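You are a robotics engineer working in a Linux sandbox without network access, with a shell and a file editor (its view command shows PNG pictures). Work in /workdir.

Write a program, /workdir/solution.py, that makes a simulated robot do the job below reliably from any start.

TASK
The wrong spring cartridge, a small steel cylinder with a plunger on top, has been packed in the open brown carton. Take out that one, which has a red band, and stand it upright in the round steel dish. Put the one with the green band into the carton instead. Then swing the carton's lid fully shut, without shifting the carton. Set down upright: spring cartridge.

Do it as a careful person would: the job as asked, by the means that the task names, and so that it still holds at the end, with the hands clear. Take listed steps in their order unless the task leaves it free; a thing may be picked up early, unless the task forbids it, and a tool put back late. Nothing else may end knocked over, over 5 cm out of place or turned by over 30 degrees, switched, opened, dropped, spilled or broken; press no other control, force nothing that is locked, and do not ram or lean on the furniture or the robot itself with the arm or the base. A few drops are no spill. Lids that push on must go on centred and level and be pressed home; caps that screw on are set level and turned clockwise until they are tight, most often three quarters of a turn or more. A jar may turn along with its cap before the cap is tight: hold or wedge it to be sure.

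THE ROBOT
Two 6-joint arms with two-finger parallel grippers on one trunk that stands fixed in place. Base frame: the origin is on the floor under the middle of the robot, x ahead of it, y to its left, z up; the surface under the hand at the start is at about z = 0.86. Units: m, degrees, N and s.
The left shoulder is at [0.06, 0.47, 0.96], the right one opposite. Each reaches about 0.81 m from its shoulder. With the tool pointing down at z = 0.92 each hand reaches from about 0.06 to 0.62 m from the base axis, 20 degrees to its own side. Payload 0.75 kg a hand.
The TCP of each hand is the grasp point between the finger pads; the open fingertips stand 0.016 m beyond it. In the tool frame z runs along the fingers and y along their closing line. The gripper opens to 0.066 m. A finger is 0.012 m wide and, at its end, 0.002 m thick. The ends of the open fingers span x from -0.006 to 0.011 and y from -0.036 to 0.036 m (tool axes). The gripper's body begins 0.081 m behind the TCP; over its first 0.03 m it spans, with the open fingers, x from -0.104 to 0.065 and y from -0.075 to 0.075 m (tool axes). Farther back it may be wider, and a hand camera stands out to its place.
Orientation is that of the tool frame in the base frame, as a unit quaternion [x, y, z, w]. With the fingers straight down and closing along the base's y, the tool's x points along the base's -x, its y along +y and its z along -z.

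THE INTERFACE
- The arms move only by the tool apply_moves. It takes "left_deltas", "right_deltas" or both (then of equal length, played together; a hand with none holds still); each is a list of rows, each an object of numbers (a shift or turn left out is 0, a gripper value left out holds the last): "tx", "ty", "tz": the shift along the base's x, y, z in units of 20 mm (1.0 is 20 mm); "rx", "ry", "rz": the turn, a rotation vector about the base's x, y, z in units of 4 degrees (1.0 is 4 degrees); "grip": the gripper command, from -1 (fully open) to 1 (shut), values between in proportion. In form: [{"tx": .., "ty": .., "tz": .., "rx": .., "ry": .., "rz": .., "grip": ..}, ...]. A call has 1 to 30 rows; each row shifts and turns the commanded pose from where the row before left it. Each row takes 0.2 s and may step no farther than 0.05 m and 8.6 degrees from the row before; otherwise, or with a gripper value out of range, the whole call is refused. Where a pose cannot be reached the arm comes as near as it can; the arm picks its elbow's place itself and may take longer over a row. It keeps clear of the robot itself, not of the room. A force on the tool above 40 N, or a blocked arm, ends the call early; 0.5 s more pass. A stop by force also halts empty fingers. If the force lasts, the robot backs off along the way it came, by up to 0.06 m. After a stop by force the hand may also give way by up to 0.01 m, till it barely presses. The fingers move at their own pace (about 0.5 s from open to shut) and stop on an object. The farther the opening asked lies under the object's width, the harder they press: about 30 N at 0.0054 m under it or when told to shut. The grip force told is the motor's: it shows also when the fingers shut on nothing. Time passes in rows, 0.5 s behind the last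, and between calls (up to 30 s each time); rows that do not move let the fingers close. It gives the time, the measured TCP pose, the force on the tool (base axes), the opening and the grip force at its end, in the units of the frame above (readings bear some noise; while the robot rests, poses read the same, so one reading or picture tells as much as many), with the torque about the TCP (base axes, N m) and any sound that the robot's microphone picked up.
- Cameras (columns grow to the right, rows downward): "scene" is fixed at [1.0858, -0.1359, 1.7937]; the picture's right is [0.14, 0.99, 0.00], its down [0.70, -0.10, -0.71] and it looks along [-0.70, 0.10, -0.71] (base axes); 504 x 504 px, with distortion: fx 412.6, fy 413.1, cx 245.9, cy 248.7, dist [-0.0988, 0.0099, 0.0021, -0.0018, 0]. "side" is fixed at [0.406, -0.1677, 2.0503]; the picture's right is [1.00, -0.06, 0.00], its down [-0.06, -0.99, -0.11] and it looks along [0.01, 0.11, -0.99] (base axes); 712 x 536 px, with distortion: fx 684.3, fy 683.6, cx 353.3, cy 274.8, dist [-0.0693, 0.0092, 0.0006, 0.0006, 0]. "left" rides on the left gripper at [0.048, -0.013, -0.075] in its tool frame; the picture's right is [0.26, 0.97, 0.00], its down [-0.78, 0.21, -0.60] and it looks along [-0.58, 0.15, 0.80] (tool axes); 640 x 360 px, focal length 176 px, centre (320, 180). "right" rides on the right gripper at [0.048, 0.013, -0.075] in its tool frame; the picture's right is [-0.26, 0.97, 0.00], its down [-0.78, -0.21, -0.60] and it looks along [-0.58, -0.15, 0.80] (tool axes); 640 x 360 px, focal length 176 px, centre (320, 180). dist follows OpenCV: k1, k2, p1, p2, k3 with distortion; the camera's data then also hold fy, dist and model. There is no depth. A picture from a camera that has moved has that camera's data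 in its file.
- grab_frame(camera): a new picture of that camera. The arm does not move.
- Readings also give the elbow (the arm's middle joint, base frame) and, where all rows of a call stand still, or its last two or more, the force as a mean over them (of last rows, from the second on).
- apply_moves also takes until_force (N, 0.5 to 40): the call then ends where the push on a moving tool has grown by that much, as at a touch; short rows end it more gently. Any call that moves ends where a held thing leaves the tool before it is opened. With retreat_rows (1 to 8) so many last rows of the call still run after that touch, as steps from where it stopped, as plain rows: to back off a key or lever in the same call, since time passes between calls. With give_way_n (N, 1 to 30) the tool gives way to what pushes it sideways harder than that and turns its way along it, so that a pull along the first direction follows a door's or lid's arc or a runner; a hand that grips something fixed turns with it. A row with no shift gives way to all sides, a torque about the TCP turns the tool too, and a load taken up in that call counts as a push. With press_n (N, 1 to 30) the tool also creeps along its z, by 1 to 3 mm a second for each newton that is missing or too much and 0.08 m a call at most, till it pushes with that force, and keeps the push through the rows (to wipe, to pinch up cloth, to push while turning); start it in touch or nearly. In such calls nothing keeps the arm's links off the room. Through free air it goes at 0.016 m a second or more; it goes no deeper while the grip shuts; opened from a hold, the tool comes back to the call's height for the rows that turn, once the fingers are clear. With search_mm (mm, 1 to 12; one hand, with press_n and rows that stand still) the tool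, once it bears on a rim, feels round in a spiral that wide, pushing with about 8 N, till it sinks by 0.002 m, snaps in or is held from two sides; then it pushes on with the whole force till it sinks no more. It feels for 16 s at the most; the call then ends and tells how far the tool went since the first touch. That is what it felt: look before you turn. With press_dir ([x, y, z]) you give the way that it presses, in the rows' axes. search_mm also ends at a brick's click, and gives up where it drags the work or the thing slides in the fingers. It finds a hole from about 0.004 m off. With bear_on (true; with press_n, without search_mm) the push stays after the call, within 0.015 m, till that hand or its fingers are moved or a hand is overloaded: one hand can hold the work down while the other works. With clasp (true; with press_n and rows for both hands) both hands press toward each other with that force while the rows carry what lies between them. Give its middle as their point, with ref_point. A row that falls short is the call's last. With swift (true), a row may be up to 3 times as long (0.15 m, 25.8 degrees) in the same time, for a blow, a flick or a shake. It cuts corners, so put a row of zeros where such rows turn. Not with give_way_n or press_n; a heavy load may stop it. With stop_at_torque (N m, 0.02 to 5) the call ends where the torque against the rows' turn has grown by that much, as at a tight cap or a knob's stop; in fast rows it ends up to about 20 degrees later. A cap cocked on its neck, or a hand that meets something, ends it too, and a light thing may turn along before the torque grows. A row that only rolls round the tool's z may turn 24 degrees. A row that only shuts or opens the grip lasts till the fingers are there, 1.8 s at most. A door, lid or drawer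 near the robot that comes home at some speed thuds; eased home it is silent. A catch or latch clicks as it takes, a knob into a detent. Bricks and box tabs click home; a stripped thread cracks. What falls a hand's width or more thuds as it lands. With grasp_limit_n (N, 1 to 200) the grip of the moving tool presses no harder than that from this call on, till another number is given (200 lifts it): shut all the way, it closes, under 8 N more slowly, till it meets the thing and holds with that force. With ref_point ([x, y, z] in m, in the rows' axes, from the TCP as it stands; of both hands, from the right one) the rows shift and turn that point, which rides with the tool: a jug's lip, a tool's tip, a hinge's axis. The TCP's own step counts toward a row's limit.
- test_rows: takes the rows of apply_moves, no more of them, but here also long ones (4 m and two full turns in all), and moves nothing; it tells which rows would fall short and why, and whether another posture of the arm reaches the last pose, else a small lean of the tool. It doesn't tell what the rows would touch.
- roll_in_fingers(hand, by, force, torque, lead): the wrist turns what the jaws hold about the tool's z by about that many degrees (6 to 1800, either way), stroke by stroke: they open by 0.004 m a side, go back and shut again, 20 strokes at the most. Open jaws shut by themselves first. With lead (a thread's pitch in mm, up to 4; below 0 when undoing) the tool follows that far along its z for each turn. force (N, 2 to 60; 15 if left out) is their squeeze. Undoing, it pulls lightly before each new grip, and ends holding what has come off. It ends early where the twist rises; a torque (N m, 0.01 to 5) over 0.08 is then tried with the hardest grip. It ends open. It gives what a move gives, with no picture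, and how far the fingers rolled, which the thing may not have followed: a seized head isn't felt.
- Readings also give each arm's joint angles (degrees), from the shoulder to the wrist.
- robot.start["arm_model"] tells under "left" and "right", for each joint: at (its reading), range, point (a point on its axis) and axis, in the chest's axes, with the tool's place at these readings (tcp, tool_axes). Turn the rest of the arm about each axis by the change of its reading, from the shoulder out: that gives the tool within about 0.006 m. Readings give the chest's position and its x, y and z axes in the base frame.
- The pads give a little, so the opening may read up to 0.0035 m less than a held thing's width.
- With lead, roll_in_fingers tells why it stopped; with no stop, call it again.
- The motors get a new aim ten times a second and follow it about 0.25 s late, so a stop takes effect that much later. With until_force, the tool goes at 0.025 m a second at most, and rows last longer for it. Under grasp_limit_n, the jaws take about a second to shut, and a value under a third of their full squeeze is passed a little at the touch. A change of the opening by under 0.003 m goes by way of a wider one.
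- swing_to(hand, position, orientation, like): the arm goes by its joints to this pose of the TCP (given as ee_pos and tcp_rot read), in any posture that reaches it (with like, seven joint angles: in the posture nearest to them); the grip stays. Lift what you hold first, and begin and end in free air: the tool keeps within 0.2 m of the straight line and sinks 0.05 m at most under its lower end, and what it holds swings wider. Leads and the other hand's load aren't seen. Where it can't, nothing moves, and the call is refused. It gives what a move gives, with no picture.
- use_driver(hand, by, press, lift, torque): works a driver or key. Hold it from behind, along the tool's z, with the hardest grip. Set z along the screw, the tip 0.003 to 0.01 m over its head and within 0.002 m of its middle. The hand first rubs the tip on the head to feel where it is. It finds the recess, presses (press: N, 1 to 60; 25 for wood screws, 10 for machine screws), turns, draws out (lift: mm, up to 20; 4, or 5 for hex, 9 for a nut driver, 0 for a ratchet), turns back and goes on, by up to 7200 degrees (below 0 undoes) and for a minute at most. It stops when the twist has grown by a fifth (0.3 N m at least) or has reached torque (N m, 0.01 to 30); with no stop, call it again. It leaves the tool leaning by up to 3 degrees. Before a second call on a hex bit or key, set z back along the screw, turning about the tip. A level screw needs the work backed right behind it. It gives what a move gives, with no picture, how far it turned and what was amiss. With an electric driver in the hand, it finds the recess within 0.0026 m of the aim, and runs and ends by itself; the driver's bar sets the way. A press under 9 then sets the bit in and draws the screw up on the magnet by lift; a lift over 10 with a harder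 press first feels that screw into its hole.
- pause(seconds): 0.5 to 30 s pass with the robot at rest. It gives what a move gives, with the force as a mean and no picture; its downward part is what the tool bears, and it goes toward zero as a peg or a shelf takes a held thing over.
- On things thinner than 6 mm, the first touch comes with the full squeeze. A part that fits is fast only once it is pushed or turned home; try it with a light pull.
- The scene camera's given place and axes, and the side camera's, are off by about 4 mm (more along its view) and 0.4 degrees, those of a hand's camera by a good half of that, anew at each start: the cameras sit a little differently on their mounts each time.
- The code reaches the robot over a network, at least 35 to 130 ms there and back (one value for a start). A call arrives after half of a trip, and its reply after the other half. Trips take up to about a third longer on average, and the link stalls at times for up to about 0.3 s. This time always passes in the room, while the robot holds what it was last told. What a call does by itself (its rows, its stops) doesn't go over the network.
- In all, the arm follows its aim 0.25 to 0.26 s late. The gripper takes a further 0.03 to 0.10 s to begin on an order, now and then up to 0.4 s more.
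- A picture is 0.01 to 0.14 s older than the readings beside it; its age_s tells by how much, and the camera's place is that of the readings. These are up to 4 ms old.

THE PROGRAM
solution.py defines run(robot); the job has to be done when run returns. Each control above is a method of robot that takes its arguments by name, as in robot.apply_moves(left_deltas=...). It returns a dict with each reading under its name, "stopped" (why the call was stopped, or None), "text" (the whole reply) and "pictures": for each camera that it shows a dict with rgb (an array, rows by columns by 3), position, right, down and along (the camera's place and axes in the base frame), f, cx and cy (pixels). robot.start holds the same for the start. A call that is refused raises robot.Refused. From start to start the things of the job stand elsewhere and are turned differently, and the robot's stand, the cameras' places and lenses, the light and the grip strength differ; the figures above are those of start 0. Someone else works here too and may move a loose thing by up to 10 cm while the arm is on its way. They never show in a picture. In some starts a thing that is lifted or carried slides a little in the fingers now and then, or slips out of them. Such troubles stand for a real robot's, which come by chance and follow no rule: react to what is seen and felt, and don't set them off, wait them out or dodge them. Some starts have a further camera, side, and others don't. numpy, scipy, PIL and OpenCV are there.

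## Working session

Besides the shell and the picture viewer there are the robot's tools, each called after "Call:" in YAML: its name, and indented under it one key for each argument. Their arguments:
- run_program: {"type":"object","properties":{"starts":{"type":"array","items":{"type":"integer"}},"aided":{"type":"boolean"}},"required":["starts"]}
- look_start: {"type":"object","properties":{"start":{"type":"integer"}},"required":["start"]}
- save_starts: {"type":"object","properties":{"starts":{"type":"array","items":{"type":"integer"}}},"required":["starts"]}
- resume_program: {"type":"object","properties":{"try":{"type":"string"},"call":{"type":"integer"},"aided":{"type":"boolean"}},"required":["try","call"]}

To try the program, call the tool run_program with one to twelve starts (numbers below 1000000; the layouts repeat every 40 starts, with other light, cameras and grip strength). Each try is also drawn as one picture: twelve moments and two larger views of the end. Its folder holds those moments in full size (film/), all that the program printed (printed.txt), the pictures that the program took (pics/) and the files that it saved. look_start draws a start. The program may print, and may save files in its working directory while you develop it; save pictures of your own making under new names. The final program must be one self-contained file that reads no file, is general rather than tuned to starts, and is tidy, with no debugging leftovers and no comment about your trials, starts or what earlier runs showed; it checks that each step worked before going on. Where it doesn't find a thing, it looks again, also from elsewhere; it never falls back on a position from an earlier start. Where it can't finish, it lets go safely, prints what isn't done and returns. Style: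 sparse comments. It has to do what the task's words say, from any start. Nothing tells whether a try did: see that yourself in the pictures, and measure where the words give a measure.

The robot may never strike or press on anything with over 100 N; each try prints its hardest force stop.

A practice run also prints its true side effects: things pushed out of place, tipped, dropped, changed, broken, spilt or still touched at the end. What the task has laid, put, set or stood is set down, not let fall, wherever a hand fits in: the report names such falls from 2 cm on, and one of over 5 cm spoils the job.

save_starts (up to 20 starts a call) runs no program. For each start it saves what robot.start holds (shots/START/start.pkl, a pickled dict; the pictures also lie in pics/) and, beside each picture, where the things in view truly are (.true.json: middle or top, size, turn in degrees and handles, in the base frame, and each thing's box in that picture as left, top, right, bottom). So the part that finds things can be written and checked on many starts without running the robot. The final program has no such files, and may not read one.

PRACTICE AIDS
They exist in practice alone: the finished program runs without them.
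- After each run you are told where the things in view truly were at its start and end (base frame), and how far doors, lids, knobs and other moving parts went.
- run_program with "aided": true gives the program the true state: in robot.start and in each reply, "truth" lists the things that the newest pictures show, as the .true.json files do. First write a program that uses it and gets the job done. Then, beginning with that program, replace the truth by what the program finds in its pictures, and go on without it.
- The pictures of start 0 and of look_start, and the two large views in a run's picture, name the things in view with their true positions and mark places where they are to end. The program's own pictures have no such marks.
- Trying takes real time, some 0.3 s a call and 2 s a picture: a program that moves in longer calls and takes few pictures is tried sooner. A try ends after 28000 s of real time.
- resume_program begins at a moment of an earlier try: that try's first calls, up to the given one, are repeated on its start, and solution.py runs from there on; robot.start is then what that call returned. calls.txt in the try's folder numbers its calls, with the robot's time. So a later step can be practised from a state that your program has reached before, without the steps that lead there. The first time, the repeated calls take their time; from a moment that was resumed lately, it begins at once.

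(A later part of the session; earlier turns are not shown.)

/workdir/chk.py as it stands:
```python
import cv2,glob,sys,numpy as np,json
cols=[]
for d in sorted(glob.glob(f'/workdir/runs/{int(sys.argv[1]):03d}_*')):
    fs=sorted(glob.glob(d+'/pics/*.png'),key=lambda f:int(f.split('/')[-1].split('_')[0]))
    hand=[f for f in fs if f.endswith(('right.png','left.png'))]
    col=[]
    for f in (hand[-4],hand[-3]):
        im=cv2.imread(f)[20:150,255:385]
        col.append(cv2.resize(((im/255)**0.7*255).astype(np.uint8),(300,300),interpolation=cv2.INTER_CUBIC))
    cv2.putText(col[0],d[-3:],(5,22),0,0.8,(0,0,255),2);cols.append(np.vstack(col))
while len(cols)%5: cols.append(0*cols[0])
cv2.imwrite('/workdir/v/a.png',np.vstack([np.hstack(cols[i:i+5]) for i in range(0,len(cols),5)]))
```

Call:
run_program:
  starts: [660,661,662,663,664,665,666,667,668,669]

```text
start 660: the program ran to its end; ended at 277 s after 172 calls; force stops 0; side effects: none; picture: runs/041_start660/film.png
truly, at the start (base frame, m): spring cartridge middle [0.45, -0.049, 0.876], turned -90.0 degrees; dish top [0.395, -0.351, 0.874], turned 162.0 degrees; spring cartridge middle [0.232, -0.312, 0.873], turned -59.0 degrees; parts carton middle [0.45, -0.05, 0.916], turned 0.0 degrees; carton lid middle [0.45, 0.061, 1.054], turned to 110.1 degrees (shut 0.0, open 175.0); cartridge plunger middle [0.232, -0.312, 0.892], slid to -0.0 (shut 0.0, open 0.009); steel parts dish middle [0.395, -0.351, 0.881], turned 162.0 degrees; tare key middle [0.52, 0.446, 0.888], slid to -0.0 (shut 0.0, open 0.002); sample key middle [0.52, 0.42, 0.888], slid to -0.0 (shut 0.0, open 0.002); gauge zero key middle [0.579, 0.285, 0.985], slid to -0.0 (shut 0.0, open 0.002); gauge spindle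 middle [0.589, 0.285, 0.998], slid to -0.0 (shut 0.0, open 0.03); tester power switch middle [0.528, 0.62, 0.895], turned to -35.0 degrees (shut -35.0, open 35.0); lifting lever middle [0.579, 0.221, 1.044], turned to 0.0 degrees (shut 0.0, open 30.0); counting scale middle [0.61, 0.47, 0.886], turned -90.0 degrees; carton tuck flap middle [0.45, 0.077, 1.128], turned to -4.0 degrees (shut -4.0, open 35.0); bagged timing belt middle [0.62, -0.43, 0.865], turned 16.0 degrees
truly, at the end (base frame, m): spring cartridge middle [0.397, -0.352, 0.887], turned -89.0 degrees; dish top [0.395, -0.351, 0.874], turned 162.0 degrees; parts carton middle [0.45, -0.05, 0.916], turned 0.0 degrees; carton lid middle [0.45, -0.051, 0.972], turned to -0.0 degrees (shut 0.0, open 175.0); cartridge plunger middle [0.397, -0.352, 0.906], slid to -0.0 (shut 0.0, open 0.009); steel parts dish middle [0.395, -0.351, 0.881], turned 162.0 degrees; tare key middle [0.52, 0.446, 0.888], slid to -0.0 (shut 0.0, open 0.002); sample key middle [0.52, 0.42, 0.888], slid to -0.0 (shut 0.0, open 0.002); gauge zero key middle [0.579, 0.285, 0.985], slid to -0.0 (shut 0.0, open 0.002); gauge spindle middle [0.589, 0.285, 0.998], slid to -0.0 (shut 0.0, open 0.03); tester power switch middle [0.528, 0.62, 0.895], turned to -35.0 degrees (shut -35.0, open 35.0); lifting lever middle [0.579, 0.221, 1.044], turned to 0.0 degrees (shut 0.0, open 30.0); counting scale middle [0.61, 0.47, 0.886], turned -90.0 degrees; bagged timing belt middle [0.62, -0.43, 0.865], turned 16.0 degrees; height gauge middle [0.615, 0.285, 0.967], turned -90.0 degrees
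truly, parts that move: carton lid turns from 0 (shut) to 175 (open) degrees: 110.1 at the start, -0 to 110.2 on the way, -0 at the end; cartridge plunger slides from 0 (shut) to 9 (open) mm: -0 at the start, -0 to -0 on the way, -0 at the end; tare key slides from 0 (shut) to 2 (open) mm: -0 at the start, -0 to -0 on the way, -0 at the end; sample key slides from 0 (shut) to 2 (open) mm: -0 at the start, -0 to -0 on the way, -0 at the end; gauge zero key slides from 0 (shut) to 2 (open) mm: -0 at the start, -0 to -0 on the way, -0 at the end; gauge spindle slides from 0 (shut) to 30 (open) mm: -0 at the start, -0 to -0 on the way, -0 at the end; tester power switch turns from -35 (shut) to 35 (open) degrees: -35 at the start, -35 to -35 on the way, -35 at the end; lifting lever turns from 0 (shut) to 30 (open) degrees: 0 at the start, 0 to 0 on the way, 0 at the end
Done.

start 661: the program ran to its end; ended at 238 s after 152 calls; force stops 0; side effects: none; picture: runs/041_start661/film.png
truly, at the start (base frame, m): spring cartridge middle [0.45, -0.049, 0.876], turned -90.0 degrees; dish top [0.432, -0.384, 0.874], turned -157.0 degrees; spring cartridge middle [0.343, -0.252, 0.873], turned 151.0 degrees; parts carton middle [0.45, -0.05, 0.916], turned 0.0 degrees; carton lid middle [0.45, 0.061, 1.054], turned to 110.1 degrees (shut 0.0, open 175.0); steel parts dish middle [0.432, -0.384, 0.881], turned -157.0 degrees; cartridge plunger middle [0.343, -0.252, 0.892], slid to -0.0 (shut 0.0, open 0.009); tare key middle [0.52, 0.446, 0.888], slid to -0.0 (shut 0.0, open 0.002); sample key middle [0.52, 0.42, 0.888], slid to -0.0 (shut 0.0, open 0.002); gauge spindle middle [0.589, 0.285, 0.998], slid to -0.0 (shut 0.0, open 0.03); tester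 power switch middle [0.528, 0.62, 0.895], turned to -35.0 degrees (shut -35.0, open 35.0); lifting lever middle [0.579, 0.221, 1.044], turned to 0.0 degrees (shut 0.0, open 30.0); counting scale middle [0.61, 0.47, 0.886], turned -90.0 degrees; carton tuck flap middle [0.45, 0.077, 1.128], turned to -4.0 degrees (shut -4.0, open 35.0); bagged timing belt middle [0.62, -0.43, 0.865], turned 16.0 degrees; height gauge middle [0.615, 0.285, 0.967], turned -90.0 degrees
truly, at the end (base frame, m): spring cartridge middle [0.433, -0.384, 0.887], turned -89.0 degrees; dish top [0.432, -0.384, 0.874], turned -157.0 degrees; parts carton middle [0.45, -0.05, 0.916], turned 0.0 degrees; carton lid middle [0.45, -0.051, 0.972], turned to -0.0 degrees (shut 0.0, open 175.0); cartridge plunger middle [0.433, -0.384, 0.906], slid to -0.0 (shut 0.0, open 0.009); steel parts dish middle [0.432, -0.384, 0.881], turned -157.0 degrees; tare key middle [0.52, 0.446, 0.888], slid to -0.0 (shut 0.0, open 0.002); sample key middle [0.52, 0.42, 0.888], slid to -0.0 (shut 0.0, open 0.002); gauge spindle middle [0.589, 0.285, 0.998], slid to -0.0 (shut 0.0, open 0.03); tester power switch middle [0.528, 0.62, 0.895], turned to -35.0 degrees (shut -35.0, open 35.0); lifting lever middle [0.579, 0.221, 1.044], turned to 0.0 degrees (shut 0.0, open 30.0); counting scale middle [0.61, 0.47, 0.886], turned -90.0 degrees; bagged timing belt middle [0.62, -0.43, 0.865], turned 16.0 degrees; height gauge middle [0.615, 0.285, 0.967], turned -90.0 degrees; bagged timing belt middle [0.616, -0.358, 0.867], turned -11.0 degrees; bagged timing belt middle [0.627, -0.558, 0.865], turned 6.0 degrees
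truly, parts that move: carton lid turns from 0 (shut) to 175 (open) degrees: 110.1 at the start, -0 to 110.1 on the way, -0 at the end; cartridge plunger slides from 0 (shut) to 9 (open) mm: -0 at the start, -0 to -0 on the way, -0 at the end; tare key slides from 0 (shut) to 2 (open) mm: -0 at the start, -0 to -0 on the way, -0 at the end; sample key slides from 0 (shut) to 2 (open) mm: -0 at the start, -0 to -0 on the way, -0 at the end; gauge spindle slides from 0 (shut) to 30 (open) mm: -0 at the start, -0 to -0 on the way, -0 at the end; tester power switch turns from -35 (shut) to 35 (open) degrees: -35 at the start, -35 to -35 on the way, -35 at the end; lifting lever turns from 0 (shut) to 30 (open) degrees: 0 at the start, 0 to 0 on the way, 0 at the end; carton tuck flap turns from -4 (shut) to 35 (open) degrees: -4 at the start, -4 to -0.6 on the way, -0.6 at the end
Done.

start 662: the program ran to its end; ended at 258 s after 165 calls; force stops 0; side effects: none; picture: runs/041_start662/film.png
truly, at the start (base frame, m): spring cartridge middle [0.45, -0.049, 0.876], turned -90.0 degrees; dish top [0.457, -0.309, 0.874], turned -108.0 degrees; spring cartridge middle [0.24, -0.264, 0.873], turned -44.0 degrees; parts carton middle [0.45, -0.05, 0.916], turned 0.0 degrees; carton lid middle [0.45, 0.061, 1.054], turned to 110.1 degrees (shut 0.0, open 175.0); cartridge plunger middle [0.24, -0.264, 0.892], slid to -0.0 (shut 0.0, open 0.009); tare key middle [0.52, 0.446, 0.888], slid to -0.0 (shut 0.0, open 0.002); sample key middle [0.52, 0.42, 0.888], slid to -0.0 (shut 0.0, open 0.002); steel parts dish middle [0.457, -0.309, 0.881], turned -108.0 degrees; gauge zero key middle [0.579, 0.285, 0.985], slid to -0.0 (shut 0.0, open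 0.002); gauge spindle middle [0.589, 0.285, 0.998], slid to -0.0 (shut 0.0, open 0.03); tester power switch middle [0.528, 0.62, 0.895], turned to -35.0 degrees (shut -35.0, open 35.0); lifting lever middle [0.579, 0.221, 1.044], turned to 0.0 degrees (shut 0.0, open 30.0); counting scale middle [0.61, 0.47, 0.886], turned -90.0 degrees; carton tuck flap middle [0.45, 0.077, 1.128], turned to -4.0 degrees (shut -4.0, open 35.0); bagged timing belt middle [0.62, -0.43, 0.865], turned 16.0 degrees
truly, at the end (base frame, m): spring cartridge middle [0.453, -0.308, 0.887], turned -88.0 degrees; dish top [0.457, -0.309, 0.874], turned -108.0 degrees; parts carton middle [0.45, -0.05, 0.916], turned 0.0 degrees; carton lid middle [0.45, -0.051, 0.972], turned to -0.0 degrees (shut 0.0, open 175.0); cartridge plunger middle [0.453, -0.308, 0.906], slid to -0.0 (shut 0.0, open 0.009); tare key middle [0.52, 0.446, 0.888], slid to -0.0 (shut 0.0, open 0.002); sample key middle [0.52, 0.42, 0.888], slid to -0.0 (shut 0.0, open 0.002); steel parts dish middle [0.457, -0.309, 0.881], turned -108.0 degrees; tester power switch middle [0.528, 0.62, 0.895], turned to -35.0 degrees (shut -35.0, open 35.0); gauge zero key middle [0.579, 0.285, 0.985], slid to -0.0 (shut 0.0, open 0.002); gauge spindle middle [0.589, 0.285, 0.998], slid to -0.0 (shut 0.0, open 0.03); lifting lever middle [0.579, 0.221, 1.044], turned to 0.0 degrees (shut 0.0, open 30.0); counting scale middle [0.61, 0.47, 0.886], turned -90.0 degrees; bagged timing belt middle [0.62, -0.43, 0.865], turned 16.0 degrees; bagged timing belt middle [0.616, -0.358, 0.867], turned -11.0 degrees; height gauge middle [0.615, 0.285, 0.967], turned -90.0 degrees
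truly, parts that move: carton lid turns from 0 (shut) to 175 (open) degrees: 110.1 at the start, -0 to 110.2 on the way, -0 at the end; cartridge plunger slides from 0 (shut) to 9 (open) mm: -0 at the start, -0 to -0 on the way, -0 at the end; tare key slides from 0 (shut) to 2 (open) mm: -0 at the start, -0 to -0 on the way, -0 at the end; sample key slides from 0 (shut) to 2 (open) mm: -0 at the start, -0 to -0 on the way, -0 at the end; gauge zero key slides from 0 (shut) to 2 (open) mm: -0 at the start, -0 to -0 on the way, -0 at the end; gauge spindle slides from 0 (shut) to 30 (open) mm: -0 at the start, -0 to -0 on the way, -0 at the end; tester power switch turns from -35 (shut) to 35 (open) degrees: -35 at the start, -35 to -35 on the way, -35 at the end; lifting lever turns from 0 (shut) to 30 (open) degrees: 0 at the start, 0 to 0 on the way, 0 at the end
Done.

start 663: the program ran to its end; ended at 291 s after 195 calls; force stops 0; side effects: none; picture: runs/041_start663/film.png
truly, at the start (base frame, m): spring cartridge middle [0.45, -0.049, 0.876], turned -90.0 degrees; dish top [0.476, -0.34, 0.874], turned -96.0 degrees; spring cartridge middle [0.326, -0.347, 0.873], turned 100.0 degrees; parts carton middle [0.45, -0.05, 0.916], turned 0.0 degrees; carton lid middle [0.45, 0.061, 1.054], turned to 110.1 degrees (shut 0.0, open 175.0); cartridge plunger middle [0.326, -0.347, 0.892], slid to -0.0 (shut 0.0, open 0.009); tare key middle [0.52, 0.446, 0.888], slid to -0.0 (shut 0.0, open 0.002); sample key middle [0.52, 0.42, 0.888], slid to -0.0 (shut 0.0, open 0.002); steel parts dish middle [0.476, -0.34, 0.881], turned -96.0 degrees; gauge zero key middle [0.579, 0.285, 0.985], slid to -0.0 (shut 0.0, open 0.002); gauge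 spindle middle [0.589, 0.285, 0.998], slid to -0.0 (shut 0.0, open 0.03); tester power switch middle [0.528, 0.62, 0.895], turned to -35.0 degrees (shut -35.0, open 35.0); lifting lever middle [0.579, 0.221, 1.044], turned to 0.0 degrees (shut 0.0, open 30.0); counting scale middle [0.61, 0.47, 0.886], turned -90.0 degrees; carton tuck flap middle [0.45, 0.077, 1.128], turned to -4.0 degrees (shut -4.0, open 35.0); bagged timing belt middle [0.62, -0.43, 0.865], turned 16.0 degrees
truly, at the end (base frame, m): spring cartridge middle [0.479, -0.317, 0.887], turned -127.0 degrees; dish top [0.476, -0.34, 0.874], turned -96.0 degrees; parts carton middle [0.45, -0.05, 0.916], turned 0.0 degrees; carton lid middle [0.45, -0.051, 0.972], turned to -0.0 degrees (shut 0.0, open 175.0); cartridge plunger middle [0.479, -0.317, 0.906], slid to -0.0 (shut 0.0, open 0.009); tare key middle [0.52, 0.446, 0.888], slid to -0.0 (shut 0.0, open 0.002); sample key middle [0.52, 0.42, 0.888], slid to -0.0 (shut 0.0, open 0.002); steel parts dish middle [0.476, -0.34, 0.881], turned -96.0 degrees; gauge zero key middle [0.579, 0.285, 0.985], slid to -0.0 (shut 0.0, open 0.002); gauge spindle middle [0.589, 0.285, 0.998], slid to -0.0 (shut 0.0, open 0.03); tester power switch middle [0.528, 0.62, 0.895], turned to -35.0 degrees (shut -35.0, open 35.0); lifting lever middle [0.579, 0.221, 1.044], turned to 0.0 degrees (shut 0.0, open 30.0); counting scale middle [0.61, 0.47, 0.886], turned -90.0 degrees; bagged timing belt middle [0.62, -0.43, 0.865], turned 16.0 degrees; height gauge middle [0.615, 0.285, 0.967], turned -90.0 degrees; bagged timing belt middle [0.616, -0.358, 0.867], turned -11.0 degrees
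truly, parts that move: carton lid turns from 0 (shut) to 175 (open) degrees: 110.1 at the start, -0 to 110.2 on the way, -0 at the end; cartridge plunger slides from 0 (shut) to 9 (open) mm: -0 at the start, -0 to -0 on the way, -0 at the end; tare key slides from 0 (shut) to 2 (open) mm: -0 at the start, -0 to -0 on the way, -0 at the end; sample key slides from 0 (shut) to 2 (open) mm: -0 at the start, -0 to -0 on the way, -0 at the end; gauge zero key slides from 0 (shut) to 2 (open) mm: -0 at the start, -0 to -0 on the way, -0 at the end; gauge spindle slides from 0 (shut) to 30 (open) mm: -0 at the start, -0 to -0 on the way, -0 at the end; tester power switch turns from -35 (shut) to 35 (open) degrees: -35 at the start, -35 to -35 on the way, -35 at the end; lifting lever turns from 0 (shut) to 30 (open) degrees: 0 at the start, 0 to 0 on the way, 0 at the end
Trying again: the cartridge is out of sight.
Done.

start 664: the program ran to its end; ended at 255 s after 166 calls; force stops 0; side effects: none; picture: runs/041_start664/film.png
truly, at the start (base frame, m): spring cartridge middle [0.45, -0.099, 0.876], turned -90.0 degrees; dish top [0.471, -0.337, 0.874], turned -83.0 degrees; spring cartridge middle [0.336, -0.228, 0.873], turned 141.0 degrees; parts carton middle [0.45, -0.1, 0.916], turned 0.0 degrees; carton lid middle [0.45, 0.011, 1.054], turned to 110.1 degrees (shut 0.0, open 175.0); tare key middle [0.52, 0.396, 0.888], slid to -0.0 (shut 0.0, open 0.002); steel parts dish middle [0.471, -0.337, 0.881], turned -83.0 degrees; cartridge plunger middle [0.336, -0.228, 0.892], slid to -0.0 (shut 0.0, open 0.009); tester power switch middle [0.528, 0.57, 0.895], turned to -35.0 degrees (shut -35.0, open 35.0); sample key middle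 [0.52, 0.37, 0.888], slid to -0.0 (shut 0.0, open 0.002); gauge zero key middle [0.579, 0.235, 0.985], slid to -0.0 (shut 0.0, open 0.002); gauge spindle middle [0.589, 0.235, 0.998], slid to -0.0 (shut 0.0, open 0.03); counting scale middle [0.61, 0.42, 0.886], turned -90.0 degrees; lifting lever middle [0.579, 0.171, 1.044], turned to 0.0 degrees (shut 0.0, open 30.0); sensor tester middle [0.61, 0.62, 0.9], turned -90.0 degrees; bagged timing belt middle [0.62, -0.48, 0.865], turned 16.0 degrees
truly, at the end (base frame, m): spring cartridge middle [0.47, -0.335, 0.887], turned -87.0 degrees; dish top [0.471, -0.337, 0.874], turned -83.0 degrees; parts carton middle [0.45, -0.1, 0.916], turned 0.0 degrees; carton lid middle [0.45, -0.101, 0.972], turned to -0.0 degrees (shut 0.0, open 175.0); cartridge plunger middle [0.47, -0.335, 0.906], slid to -0.0 (shut 0.0, open 0.009); tare key middle [0.52, 0.396, 0.888], slid to -0.0 (shut 0.0, open 0.002); steel parts dish middle [0.471, -0.337, 0.881], turned -83.0 degrees; sample key middle [0.52, 0.37, 0.888], slid to -0.0 (shut 0.0, open 0.002); tester power switch middle [0.528, 0.57, 0.895], turned to -35.0 degrees (shut -35.0, open 35.0); gauge zero key middle [0.579, 0.235, 0.985], slid to -0.0 (shut 0.0, open 0.002); gauge spindle middle [0.589, 0.235, 0.998], slid to -0.0 (shut 0.0, open 0.03); counting scale middle [0.61, 0.42, 0.886], turned -90.0 degrees; lifting lever middle [0.579, 0.171, 1.044], turned to 0.0 degrees (shut 0.0, open 30.0); sensor tester middle [0.61, 0.62, 0.9], turned -90.0 degrees; bagged timing belt middle [0.62, -0.48, 0.865], turned 16.0 degrees; bagged timing belt middle [0.616, -0.408, 0.867], turned -11.0 degrees
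truly, parts that move: carton lid turns from 0 (shut) to 175 (open) degrees: 110.1 at the start, -0 to 110.2 on the way, -0 at the end; tare key slides from 0 (shut) to 2 (open) mm: -0 at the start, -0 to -0 on the way, -0 at the end; cartridge plunger slides from 0 (shut) to 9 (open) mm: -0 at the start, -0 to -0 on the way, -0 at the end; tester power switch turns from -35 (shut) to 35 (open) degrees: -35 at the start, -35 to -35 on the way, -35 at the end; sample key slides from 0 (shut) to 2 (open) mm: -0 at the start, -0 to -0 on the way, -0 at the end; gauge zero key slides from 0 (shut) to 2 (open) mm: -0 at the start, -0 to -0 on the way, -0 at the end; gauge spindle slides from 0 (shut) to 30 (open) mm: -0 at the start, -0 to -0 on the way, -0 at the end; lifting lever turns from 0 (shut) to 30 (open) degrees: 0 at the start, 0 to 0 on the way, 0 at the end
Done.

start 665: the program ran to its end; ended at 371 s after 246 calls; force stops 0; side effects: none; picture: runs/041_start665/film.png
truly, at the start (base frame, m): spring cartridge middle [0.45, -0.049, 0.876], turned -90.0 degrees; dish top [0.393, -0.369, 0.874], turned 164.0 degrees; spring cartridge middle [0.318, -0.189, 0.873], turned 28.0 degrees; parts carton middle [0.45, -0.05, 0.916], turned 0.0 degrees; carton lid middle [0.45, 0.061, 1.054], turned to 110.1 degrees (shut 0.0, open 175.0); steel parts dish middle [0.393, -0.369, 0.881], turned 164.0 degrees; tare key middle [0.52, 0.446, 0.888], slid to -0.0 (shut 0.0, open 0.002); sample key middle [0.52, 0.42, 0.888], slid to -0.0 (shut 0.0, open 0.002); gauge spindle middle [0.589, 0.285, 0.998], slid to -0.0 (shut 0.0, open 0.03); tester power switch middle [0.528, 0.62, 0.895], turned to -35.0 degrees (shut -35.0, open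 35.0); cartridge plunger middle [0.318, -0.189, 0.892], slid to -0.0 (shut 0.0, open 0.009); lifting lever middle [0.579, 0.221, 1.044], turned to 0.0 degrees (shut 0.0, open 30.0); counting scale middle [0.61, 0.47, 0.886], turned -90.0 degrees; carton tuck flap middle [0.45, 0.077, 1.128], turned to -4.0 degrees (shut -4.0, open 35.0); bagged timing belt middle [0.62, -0.43, 0.865], turned 16.0 degrees; height gauge middle [0.615, 0.285, 0.967], turned -90.0 degrees
truly, at the end (base frame, m): spring cartridge middle [0.395, -0.367, 0.887], turned -71.0 degrees; dish top [0.393, -0.369, 0.874], turned 164.0 degrees; parts carton middle [0.449, -0.049, 0.916], turned 0.0 degrees; carton lid middle [0.449, -0.05, 0.972], turned to -0.0 degrees (shut 0.0, open 175.0); cartridge plunger middle [0.395, -0.367, 0.906], slid to -0.0 (shut 0.0, open 0.009); steel parts dish middle [0.393, -0.369, 0.881], turned 164.0 degrees; tare key middle [0.52, 0.446, 0.888], slid to -0.0 (shut 0.0, open 0.002); sample key middle [0.52, 0.42, 0.888], slid to -0.0 (shut 0.0, open 0.002); tester power switch middle [0.528, 0.62, 0.895], turned to -35.0 degrees (shut -35.0, open 35.0); gauge spindle middle [0.589, 0.285, 0.998], slid to -0.0 (shut 0.0, open 0.03); lifting lever middle [0.579, 0.221, 1.044], turned to 0.0 degrees (shut 0.0, open 30.0); counting scale middle [0.61, 0.47, 0.886], turned -90.0 degrees; bagged timing belt middle [0.62, -0.43, 0.865], turned 16.0 degrees; height gauge middle [0.615, 0.285, 0.967], turned -90.0 degrees; bagged timing belt middle [0.616, -0.358, 0.867], turned -11.0 degrees; bagged timing belt middle [0.627, -0.558, 0.865], turned 6.0 degrees
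truly, parts that move: carton lid turns from 0 (shut) to 175 (open) degrees: 110.1 at the start, -0 to 110.4 on the way, -0 at the end; tare key slides from 0 (shut) to 2 (open) mm: -0 at the start, -0 to -0 on the way, -0 at the end; sample key slides from 0 (shut) to 2 (open) mm: -0 at the start, -0 to -0 on the way, -0 at the end; gauge spindle slides from 0 (shut) to 30 (open) mm: -0 at the start, -0 to -0 on the way, -0 at the end; tester power switch turns from -35 (shut) to 35 (open) degrees: -35 at the start, -35 to -35 on the way, -35 at the end; cartridge plunger slides from 0 (shut) to 9 (open) mm: -0 at the start, -0 to -0 on the way, -0 at the end; lifting lever turns from 0 (shut) to 30 (open) degrees: 0 at the start, 0 to 0 on the way, 0 at the end; carton tuck flap turns from -4 (shut) to 35 (open) degrees: -4 at the start, -4 to 0.5 on the way, 0.5 at the end
Trying again: the cartridge is out of sight.
Trying again: the cartridge slipped out of the fingers.
Trying again: stopped in row 2 (right hand): the held thing left the tool; the commanded pose is now the measured one.
Done.

start 666: the program ran to its end; ended at 289 s after 194 calls; force stops 0; side effects: none; picture: runs/041_start666/film.png
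truly, at the start (base frame, m): spring cartridge middle [0.5, -0.099, 0.876], turned -90.0 degrees; dish top [0.506, -0.372, 0.874], turned -95.0 degrees; spring cartridge middle [0.39, -0.331, 0.873], turned 79.0 degrees; parts carton middle [0.5, -0.1, 0.916], turned 0.0 degrees; carton lid middle [0.5, 0.011, 1.054], turned to 110.1 degrees (shut 0.0, open 175.0); cartridge plunger middle [0.39, -0.331, 0.892], slid to -0.0 (shut 0.0, open 0.009); steel parts dish middle [0.506, -0.372, 0.881], turned -95.0 degrees; tare key middle [0.57, 0.396, 0.888], slid to -0.0 (shut 0.0, open 0.002); tester power switch middle [0.578, 0.57, 0.895], turned to -35.0 degrees (shut -35.0, open 35.0); sample key middle [0.57, 0.37, 0.888], slid to -0.0 (shut 0.0, open 0.002); gauge spindle middle [0.639, 0.235, 0.998], slid to -0.0 (shut 0.0, open 0.03)
truly, at the end (base frame, m): spring cartridge middle [0.506, -0.372, 0.887], turned -90.0 degrees; dish top [0.506, -0.372, 0.874], turned -95.0 degrees; parts carton middle [0.5, -0.099, 0.916], turned 0.0 degrees; carton lid middle [0.5, -0.1, 0.972], turned to -0.0 degrees (shut 0.0, open 175.0); cartridge plunger middle [0.506, -0.372, 0.906], slid to -0.0 (shut 0.0, open 0.009); steel parts dish middle [0.506, -0.372, 0.881], turned -95.0 degrees; tare key middle [0.57, 0.396, 0.888], slid to -0.0 (shut 0.0, open 0.002); tester power switch middle [0.578, 0.57, 0.895], turned to -35.0 degrees (shut -35.0, open 35.0); sample key middle [0.57, 0.37, 0.888], slid to -0.0 (shut 0.0, open 0.002); gauge spindle middle [0.639, 0.235, 0.998], slid to -0.0 (shut 0.0, open 0.03)
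truly, parts that move: carton lid turns from 0 (shut) to 175 (open) degrees: 110.1 at the start, -0 to 110.2 on the way, -0 at the end; cartridge plunger slides from 0 (shut) to 9 (open) mm: -0 at the start, -0 to 0.8 on the way, -0 at the end; tare key slides from 0 (shut) to 2 (open) mm: -0 at the start, -0 to -0 on the way, -0 at the end; tester power switch turns from -35 (shut) to 35 (open) degrees: -35 at the start, -35 to -35 on the way, -35 at the end; sample key slides from 0 (shut) to 2 (open) mm: -0 at the start, -0 to -0 on the way, -0 at the end; gauge spindle slides from 0 (shut) to 30 (open) mm: -0 at the start, -0 to -0 on the way, -0 at the end; carton tuck flap turns from -4 (shut) to 35 (open) degrees: -4 at the start, -4 to 0.8 on the way, -0.6 at the end; lifting lever turns from 0 (shut) to 30 (open) degrees: 0 at the start, 0 to 0 on the way, 0 at the end
Trying again: the cartridge is out of sight.
Done.

start 667: the program ran to its end; ended at 318 s after 197 calls; force stops 3, the hardest at 40 N; side effects: none; picture: runs/041_start667/film.png
truly, at the start (base frame, m): spring cartridge middle [0.45, 0.001, 0.876], turned -90.0 degrees; dish top [0.44, -0.276, 0.874], turned -21.0 degrees; spring cartridge middle [0.315, -0.268, 0.873], turned 170.0 degrees; parts carton middle [0.45, 0.0, 0.916], turned 0.0 degrees; carton lid middle [0.45, 0.111, 1.054], turned to 110.1 degrees (shut 0.0, open 175.0); cartridge plunger middle [0.315, -0.268, 0.892], slid to -0.0 (shut 0.0, open 0.009); sample key middle [0.52, 0.47, 0.888], slid to -0.0 (shut 0.0, open 0.002); tare key middle [0.52, 0.496, 0.888], slid to -0.0 (shut 0.0, open 0.002); gauge spindle middle [0.589, 0.335, 0.998], slid to -0.0 (shut 0.0, open 0.03);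 lifting lever middle [0.579, 0.271, 1.044], turned to 0.0 degrees (shut 0.0, open 30.0); steel parts dish middle [0.44, -0.276, 0.881], turned -21.0 degrees; carton tuck flap middle [0.45, 0.127, 1.128], turned to -4.0 degrees (shut -4.0, open 35.0); tester power switch middle [0.528, 0.67, 0.895], turned to -35.0 degrees (shut -35.0, open 35.0); counting scale middle [0.61, 0.52, 0.886], turned -90.0 degrees; height gauge middle [0.615, 0.335, 0.967], turned -90.0 degrees; bagged timing belt middle [0.627, -0.508, 0.865], turned 6.0 degrees
truly, at the end (base frame, m): spring cartridge middle [0.442, -0.276, 0.887], turned -92.0 degrees; dish top [0.44, -0.276, 0.874], turned -21.0 degrees; parts carton middle [0.449, 0.0, 0.916], turned 0.0 degrees; carton lid middle [0.449, -0.002, 0.972], turned to -0.0 degrees (shut 0.0, open 175.0); cartridge plunger middle [0.442, -0.276, 0.906], slid to -0.0 (shut 0.0, open 0.009); sample key middle [0.52, 0.47, 0.888], slid to -0.0 (shut 0.0, open 0.002); tare key middle [0.52, 0.496, 0.888], slid to -0.0 (shut 0.0, open 0.002); gauge spindle middle [0.589, 0.335, 0.998], slid to -0.0 (shut 0.0, open 0.03); lifting lever middle [0.579, 0.271, 1.044], turned to 0.0 degrees (shut 0.0, open 30.0); steel parts dish middle [0.44, -0.276, 0.881], turned -21.0 degrees; tester power switch middle [0.528, 0.67, 0.895], turned to -35.0 degrees (shut -35.0, open 35.0); counting scale middle [0.61, 0.52, 0.886], turned -90.0 degrees; height gauge middle [0.615, 0.335, 0.967], turned -90.0 degrees; bagged timing belt middle [0.627, -0.508, 0.865], turned 6.0 degrees; bagged timing belt middle [0.62, -0.38, 0.865], turned 16.0 degrees
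truly, parts that move: carton lid turns from 0 (shut) to 175 (open) degrees: 110.1 at the start, -0 to 110.2 on the way, -0 at the end; cartridge plunger slides from 0 (shut) to 9 (open) mm: -0 at the start, -0 to -0 on the way, -0 at the end; sample key slides from 0 (shut) to 2 (open) mm: -0 at the start, -0 to -0 on the way, -0 at the end; tare key slides from 0 (shut) to 2 (open) mm: -0 at the start, -0 to -0 on the way, -0 at the end; gauge spindle slides from 0 (shut) to 30 (open) mm: -0 at the start, -0 to -0 on the way, -0 at the end; lifting lever turns from 0 (shut) to 30 (open) degrees: 0 at the start, 0 to 0 on the way, 0 at the end; carton tuck flap turns from -4 (shut) to 35 (open) degrees: -4 at the start, -4 to 0.9 on the way, -0.6 at the end; tester power switch turns from -35 (shut) to 35 (open) degrees: -35 at the start, -35 to -35 on the way, -35 at the end
Trying again: stopped in row 2 (right hand): the force on the tool passed its limit at 40 N (the readings are from after the stop); the commanded pose is now the measured one.
Trying again: stopped in row 3 (right hand): the force on the tool passed its limit at 40 N (the readings are from after the stop); the commanded pose is now the measured one.
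Trying again: stopped in row 3 (right hand): the force on the tool passed its limit at 40 N (the readings are from after the stop); the commanded pose is now the measured one.
Done.

start 668: the program ran to its end; ended at 328 s after 216 calls; force stops 0; side effects: none; picture: runs/041_start668/film.png
truly, at the start (base frame, m): spring cartridge middle [0.45, -0.049, 0.876], turned -90.0 degrees; dish top [0.419, -0.305, 0.874], turned -75.0 degrees; spring cartridge middle [0.245, -0.216, 0.873], turned -124.0 degrees; parts carton middle [0.45, -0.05, 0.916], turned 0.0 degrees; carton lid middle [0.45, 0.061, 1.054], turned to 110.1 degrees (shut 0.0, open 175.0); tare key middle [0.52, 0.446, 0.888], slid to -0.0 (shut 0.0, open 0.002); steel parts dish middle [0.419, -0.305, 0.881], turned -75.0 degrees; sample key middle [0.52, 0.42, 0.888], slid to -0.0 (shut 0.0, open 0.002); cartridge plunger middle [0.245, -0.216, 0.892], slid to -0.0 (shut 0.0, open 0.009); gauge zero key middle [0.579, 0.285, 0.985], slid to -0.0 (shut 0.0, open 0.002); tester power switch middle [0.528, 0.62, 0.895], turned to -35.0 degrees (shut -35.0, open 35.0); gauge spindle middle [0.589, 0.285, 0.998], slid to -0.0 (shut 0.0, open 0.03); lifting lever middle [0.579, 0.221, 1.044], turned to 0.0 degrees (shut 0.0, open 30.0); counting scale middle [0.61, 0.47, 0.886], turned -90.0 degrees; carton tuck flap middle [0.45, 0.077, 1.128], turned to -4.0 degrees (shut -4.0, open 35.0); bagged timing belt middle [0.62, -0.43, 0.865], turned 16.0 degrees
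truly, at the end (base frame, m): spring cartridge middle [0.407, -0.294, 0.887], turned -102.0 degrees; dish top [0.419, -0.305, 0.874], turned -75.0 degrees; parts carton middle [0.45, -0.05, 0.916], turned 0.0 degrees; carton lid middle [0.45, -0.051, 0.972], turned to -0.0 degrees (shut 0.0, open 175.0); cartridge plunger middle [0.407, -0.294, 0.906], slid to -0.0 (shut 0.0, open 0.009); tare key middle [0.52, 0.446, 0.888], slid to -0.0 (shut 0.0, open 0.002); sample key middle [0.52, 0.42, 0.888], slid to -0.0 (shut 0.0, open 0.002); steel parts dish middle [0.419, -0.305, 0.881], turned -75.0 degrees; gauge zero key middle [0.579, 0.285, 0.985], slid to -0.0 (shut 0.0, open 0.002); tester power switch middle [0.528, 0.62, 0.895], turned to -35.0 degrees (shut -35.0, open 35.0); gauge spindle middle [0.589, 0.285, 0.998], slid to -0.0 (shut 0.0, open 0.03); lifting lever middle [0.579, 0.221, 1.044], turned to 0.0 degrees (shut 0.0, open 30.0); counting scale middle [0.61, 0.47, 0.886], turned -90.0 degrees; bagged timing belt middle [0.62, -0.43, 0.865], turned 16.0 degrees; height gauge middle [0.615, 0.285, 0.967], turned -90.0 degrees; sensor tester middle [0.61, 0.67, 0.9], turned -90.0 degrees
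truly, parts that move: carton lid turns from 0 (shut) to 175 (open) degrees: 110.1 at the start, -0 to 110.2 on the way, -0 at the end; tare key slides from 0 (shut) to 2 (open) mm: -0 at the start, -0 to -0 on the way, -0 at the end; sample key slides from 0 (shut) to 2 (open) mm: -0 at the start, -0 to -0 on the way, -0 at the end; cartridge plunger slides from 0 (shut) to 9 (open) mm: -0 at the start, -0 to -0 on the way, -0 at the end; gauge zero key slides from 0 (shut) to 2 (open) mm: -0 at the start, -0 to -0 on the way, -0 at the end; tester power switch turns from -35 (shut) to 35 (open) degrees: -35 at the start, -35 to -35 on the way, -35 at the end; gauge spindle slides from 0 (shut) to 30 (open) mm: -0 at the start, -0 to -0 on the way, -0 at the end; lifting lever turns from 0 (shut) to 30 (open) degrees: 0 at the start, 0 to 0 on the way, 0 at the end
Trying again: the cartridge is out of sight.
Done.

start 669: the program ran to its end; ended at 313 s after 188 calls; force stops 0; side effects: none; picture: runs/041_start669/film.png
truly, at the start (base frame, m): spring cartridge middle [0.45, -0.049, 0.876], turned -90.0 degrees; dish top [0.398, -0.344, 0.874], turned -161.0 degrees; spring cartridge middle [0.301, -0.164, 0.873], turned -103.0 degrees; parts carton middle [0.45, -0.05, 0.916], turned 0.0 degrees; carton lid middle [0.45, 0.061, 1.054], turned to 110.1 degrees (shut 0.0, open 175.0); steel parts dish middle [0.398, -0.344, 0.881], turned -161.0 degrees; sample key middle [0.52, 0.42, 0.888], slid to -0.0 (shut 0.0, open 0.002); gauge zero key middle [0.579, 0.285, 0.985], slid to -0.0 (shut 0.0, open 0.002); gauge spindle middle [0.589, 0.285, 0.998], slid to -0.0 (shut 0.0, open 0.03); tester power switch middle [0.528,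 0.62, 0.895], turned to -35.0 degrees (shut -35.0, open 35.0); lifting lever middle [0.579, 0.221, 1.044], turned to 0.0 degrees (shut 0.0, open 30.0); cartridge plunger middle [0.301, -0.164, 0.892], slid to -0.0 (shut 0.0, open 0.009); counting scale middle [0.61, 0.47, 0.886], turned -90.0 degrees; carton tuck flap middle [0.45, 0.077, 1.128], turned to -4.0 degrees (shut -4.0, open 35.0); bagged timing belt middle [0.62, -0.43, 0.865], turned 16.0 degrees; height gauge middle [0.615, 0.285, 0.967], turned -90.0 degrees
truly, at the end (base frame, m): spring cartridge middle [0.397, -0.343, 0.887], turned -90.0 degrees; dish top [0.398, -0.344, 0.874], turned -161.0 degrees; parts carton middle [0.45, -0.05, 0.916], turned 0.0 degrees; carton lid middle [0.45, -0.051, 0.972], turned to -0.0 degrees (shut 0.0, open 175.0); cartridge plunger middle [0.397, -0.343, 0.906], slid to -0.0 (shut 0.0, open 0.009); steel parts dish middle [0.398, -0.344, 0.881], turned -161.0 degrees; sample key middle [0.52, 0.42, 0.888], slid to -0.0 (shut 0.0, open 0.002); gauge zero key middle [0.579, 0.285, 0.985], slid to -0.0 (shut 0.0, open 0.002); gauge spindle middle [0.589, 0.285, 0.998], slid to -0.0 (shut 0.0, open 0.03); tester power switch middle [0.528, 0.62, 0.895], turned to -35.0 degrees (shut -35.0, open 35.0); lifting lever middle [0.579, 0.221, 1.044], turned to 0.0 degrees (shut 0.0, open 30.0); counting scale middle [0.61, 0.47, 0.886], turned -90.0 degrees; bagged timing belt middle [0.62, -0.43, 0.865], turned 16.0 degrees; bagged timing belt middle [0.616, -0.358, 0.867], turned -11.0 degrees; bagged timing belt middle [0.627, -0.558, 0.865], turned 6.0 degrees; height gauge middle [0.615, 0.285, 0.967], turned -90.0 degrees
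truly, parts that move: carton lid turns from 0 (shut) to 175 (open) degrees: 110.1 at the start, -0 to 110.2 on the way, -0 at the end; sample key slides from 0 (shut) to 2 (open) mm: -0 at the start, -0 to -0 on the way, -0 at the end; gauge zero key slides from 0 (shut) to 2 (open) mm: -0 at the start, -0 to -0 on the way, -0 at the end; gauge spindle slides from 0 (shut) to 30 (open) mm: -0 at the start, -0 to -0 on the way, -0 at the end; tester power switch turns from -35 (shut) to 35 (open) degrees: -35 at the start, -35 to -35 on the way, -35 at the end; lifting lever turns from 0 (shut) to 30 (open) degrees: 0 at the start, 0 to 0 on the way, 0 at the end; cartridge plunger slides from 0 (shut) to 9 (open) mm: -0 at the start, -0 to -0 on the way, -0 at the end; carton tuck flap turns from -4 (shut) to 35 (open) degrees: -4 at the start, -4 to 0.6 on the way, -0.6 at the end
Done.
```

```bash
cd /workdir && python chk.py 41 && cat runs/041_start667/calls.txt | cut -c1-200 | grep -n -i -B6 -A4 "limit\|stopp" | head -120
```

```text
(no output)
```

View /workdir/v/a.png

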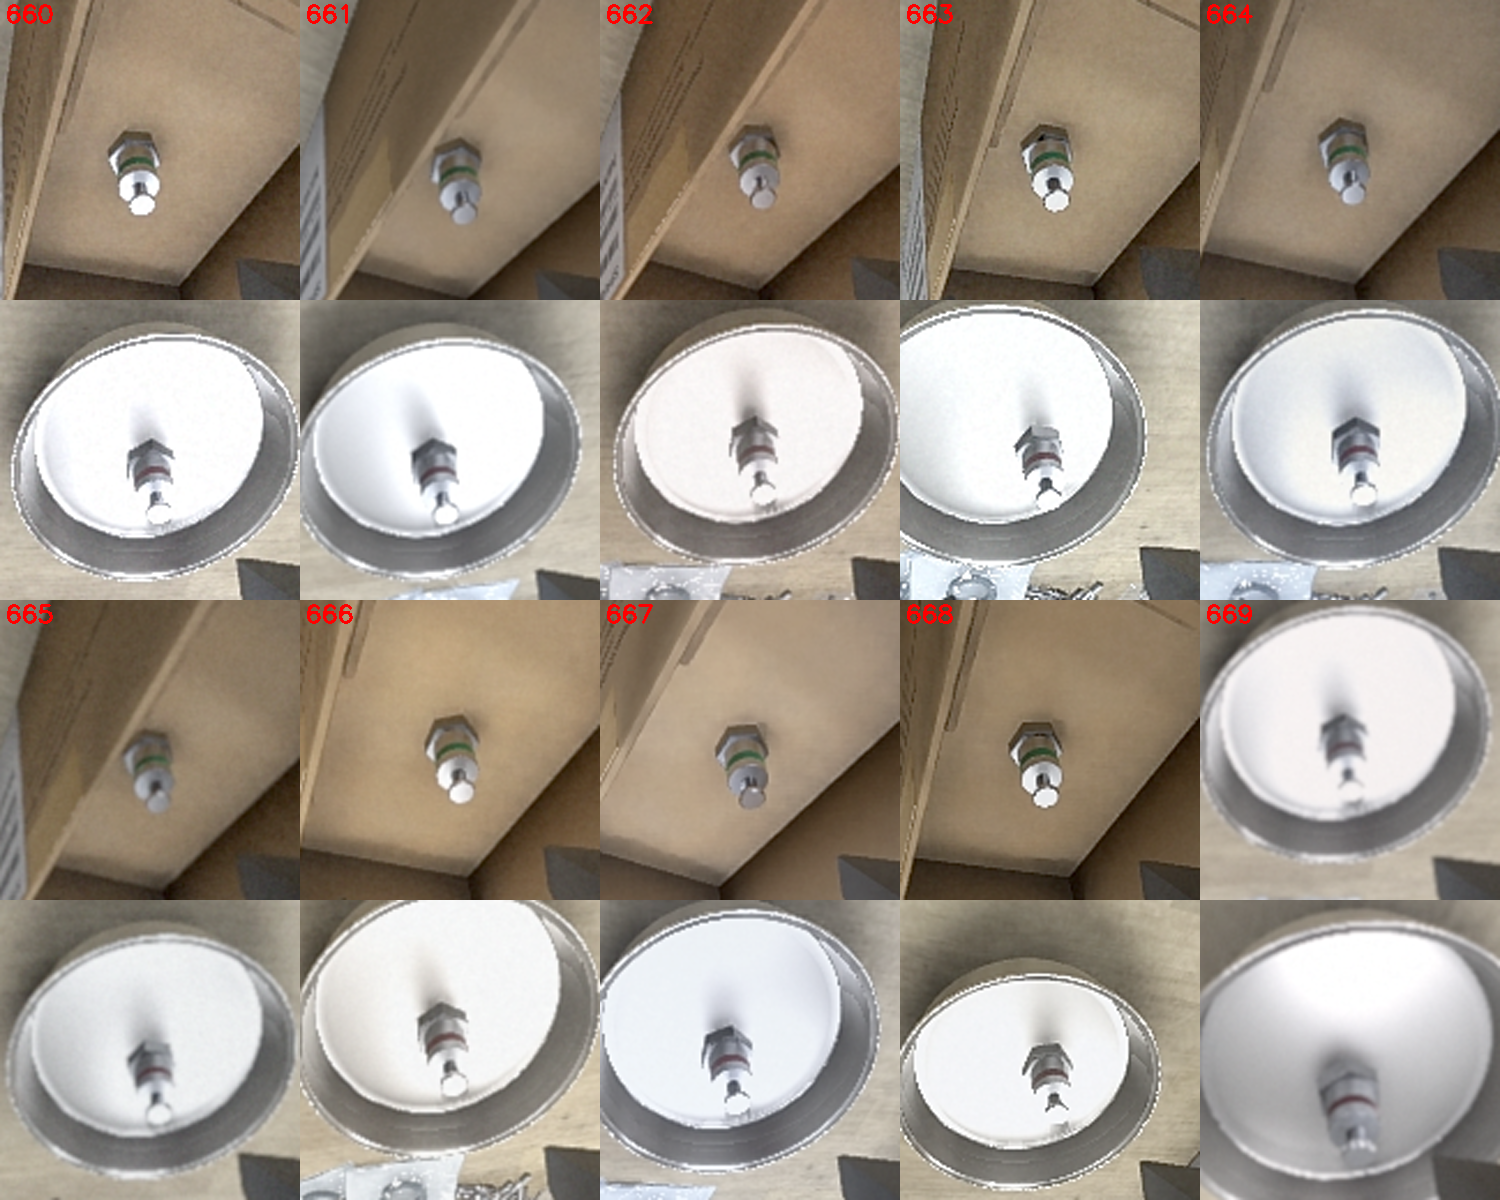

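View /workdir/runs/041_start667/film.png

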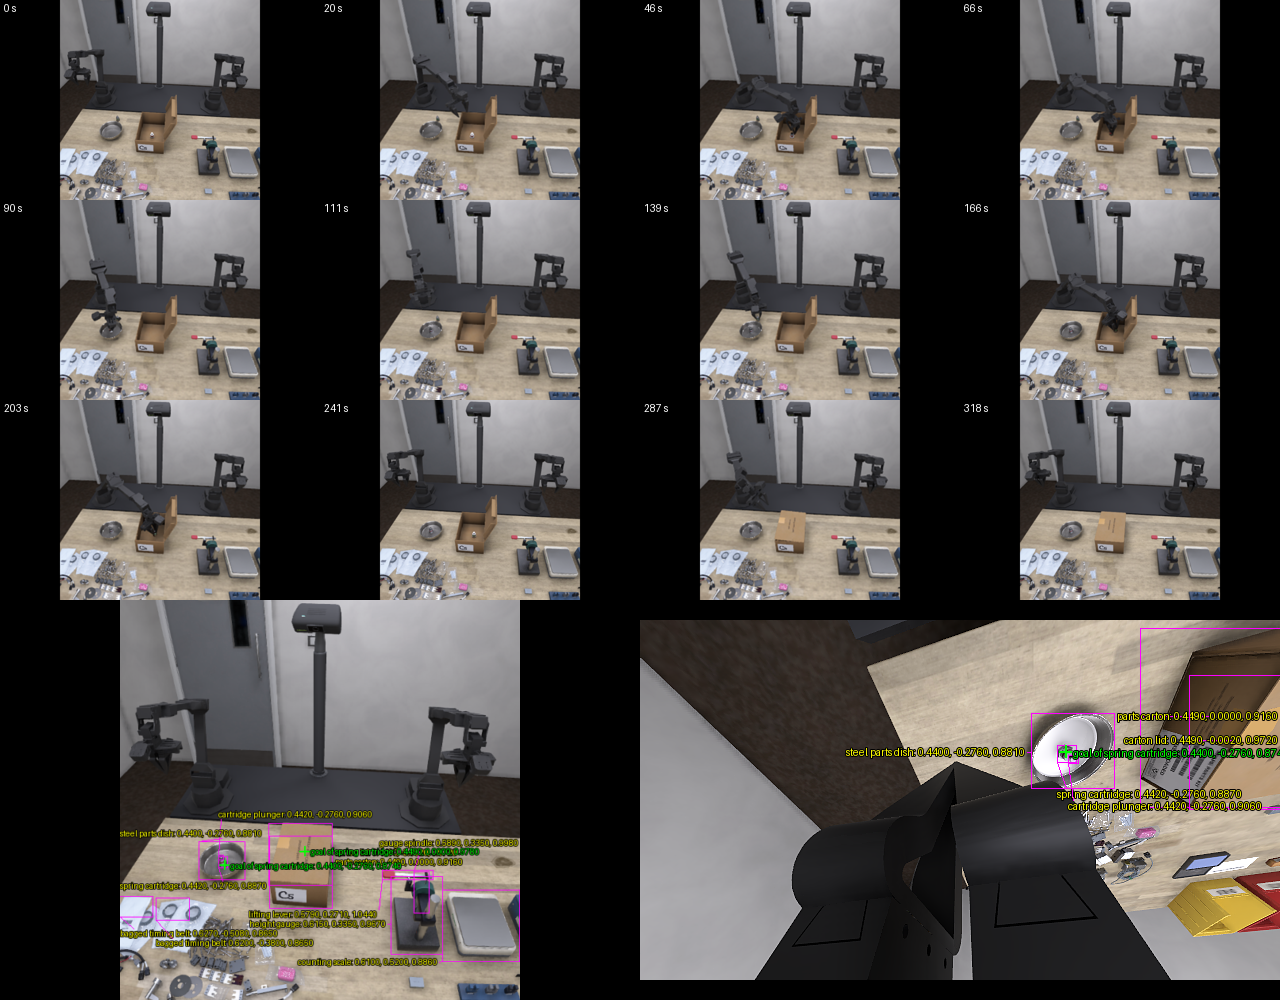

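```bash
cd /workdir && ls runs/041_start669/pics | grep png | tail -14; head -3 runs/041_start667/calls.txt | cut -c1-300; awk 'NR>=100 && NR<=160' runs/041_start667/calls.txt | cut -c1-160
```

```text
160_side.png
163_right.png
166_scene.png
167_side.png
171_right.png
175_right.png
180_scene.png
181_side.png
193_scene.png
194_side.png
195_right.png
216_scene.png
217_side.png
218_right.png
1 0.4 s grab_frame
2 0.5 s grab_frame
3 7.5 s apply_moves
100 153.7 s apply_moves
101 153.9 s grab_frame
102 156.2 s apply_moves
103 157.3 s apply_moves
104 158.3 s apply_moves
105 159.4 s apply_moves
106 161.5 s apply_moves
107 161.6 s grab_frame
108 163.7 s apply_moves
109 165.0 s apply_moves
110 166.2 s apply_moves
111 166.3 s grab_frame
112 166.5 s grab_frame
113 170.4 s apply_moves
114 171.7 s apply_moves
115 172.9 s apply_moves
116 174.9 s apply_moves
117 176.2 s apply_moves
118 180.6 s apply_moves
119 181.6 s apply_moves
120 181.8 s grab_frame
121 181.9 s grab_frame
122 188.4 s apply_moves
123 188.6 s grab_frame
124 191.4 s apply_moves
125 193.4 s apply_moves
126 193.5 s grab_frame
127 195.8 s apply_moves
128 196.8 s apply_moves
129 196.9 s grab_frame
130 199.1 s apply_moves
131 200.2 s apply_moves
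132 201.4 s apply_moves
133 202.6 s apply_moves
134 202.7 s grab_frame
135 204.8 s apply_moves
136 206.0 s apply_moves
137 207.0 s apply_moves
138 208.1 s apply_moves
139 209.1 s apply_moves
140 210.1 s apply_moves
141 211.1 s apply_moves
142 212.2 s apply_moves
143 213.2 s apply_moves
144 215.5 s apply_moves
145 216.8 s apply_moves
146 217.9 s apply_moves
147 219.1 s apply_moves
148 220.3 s apply_moves
149 222.4 s apply_moves
150 223.8 s apply_moves
151 228.0 s apply_moves
152 228.2 s grab_frame
153 228.3 s grab_frame
154 234.6 s apply_moves
155 234.8 s grab_frame
156 240.4 s apply_moves
157 240.5 s grab_frame
158 240.7 s grab_frame
159 245.7 s apply_moves
160 246.7 s apply_moves
```

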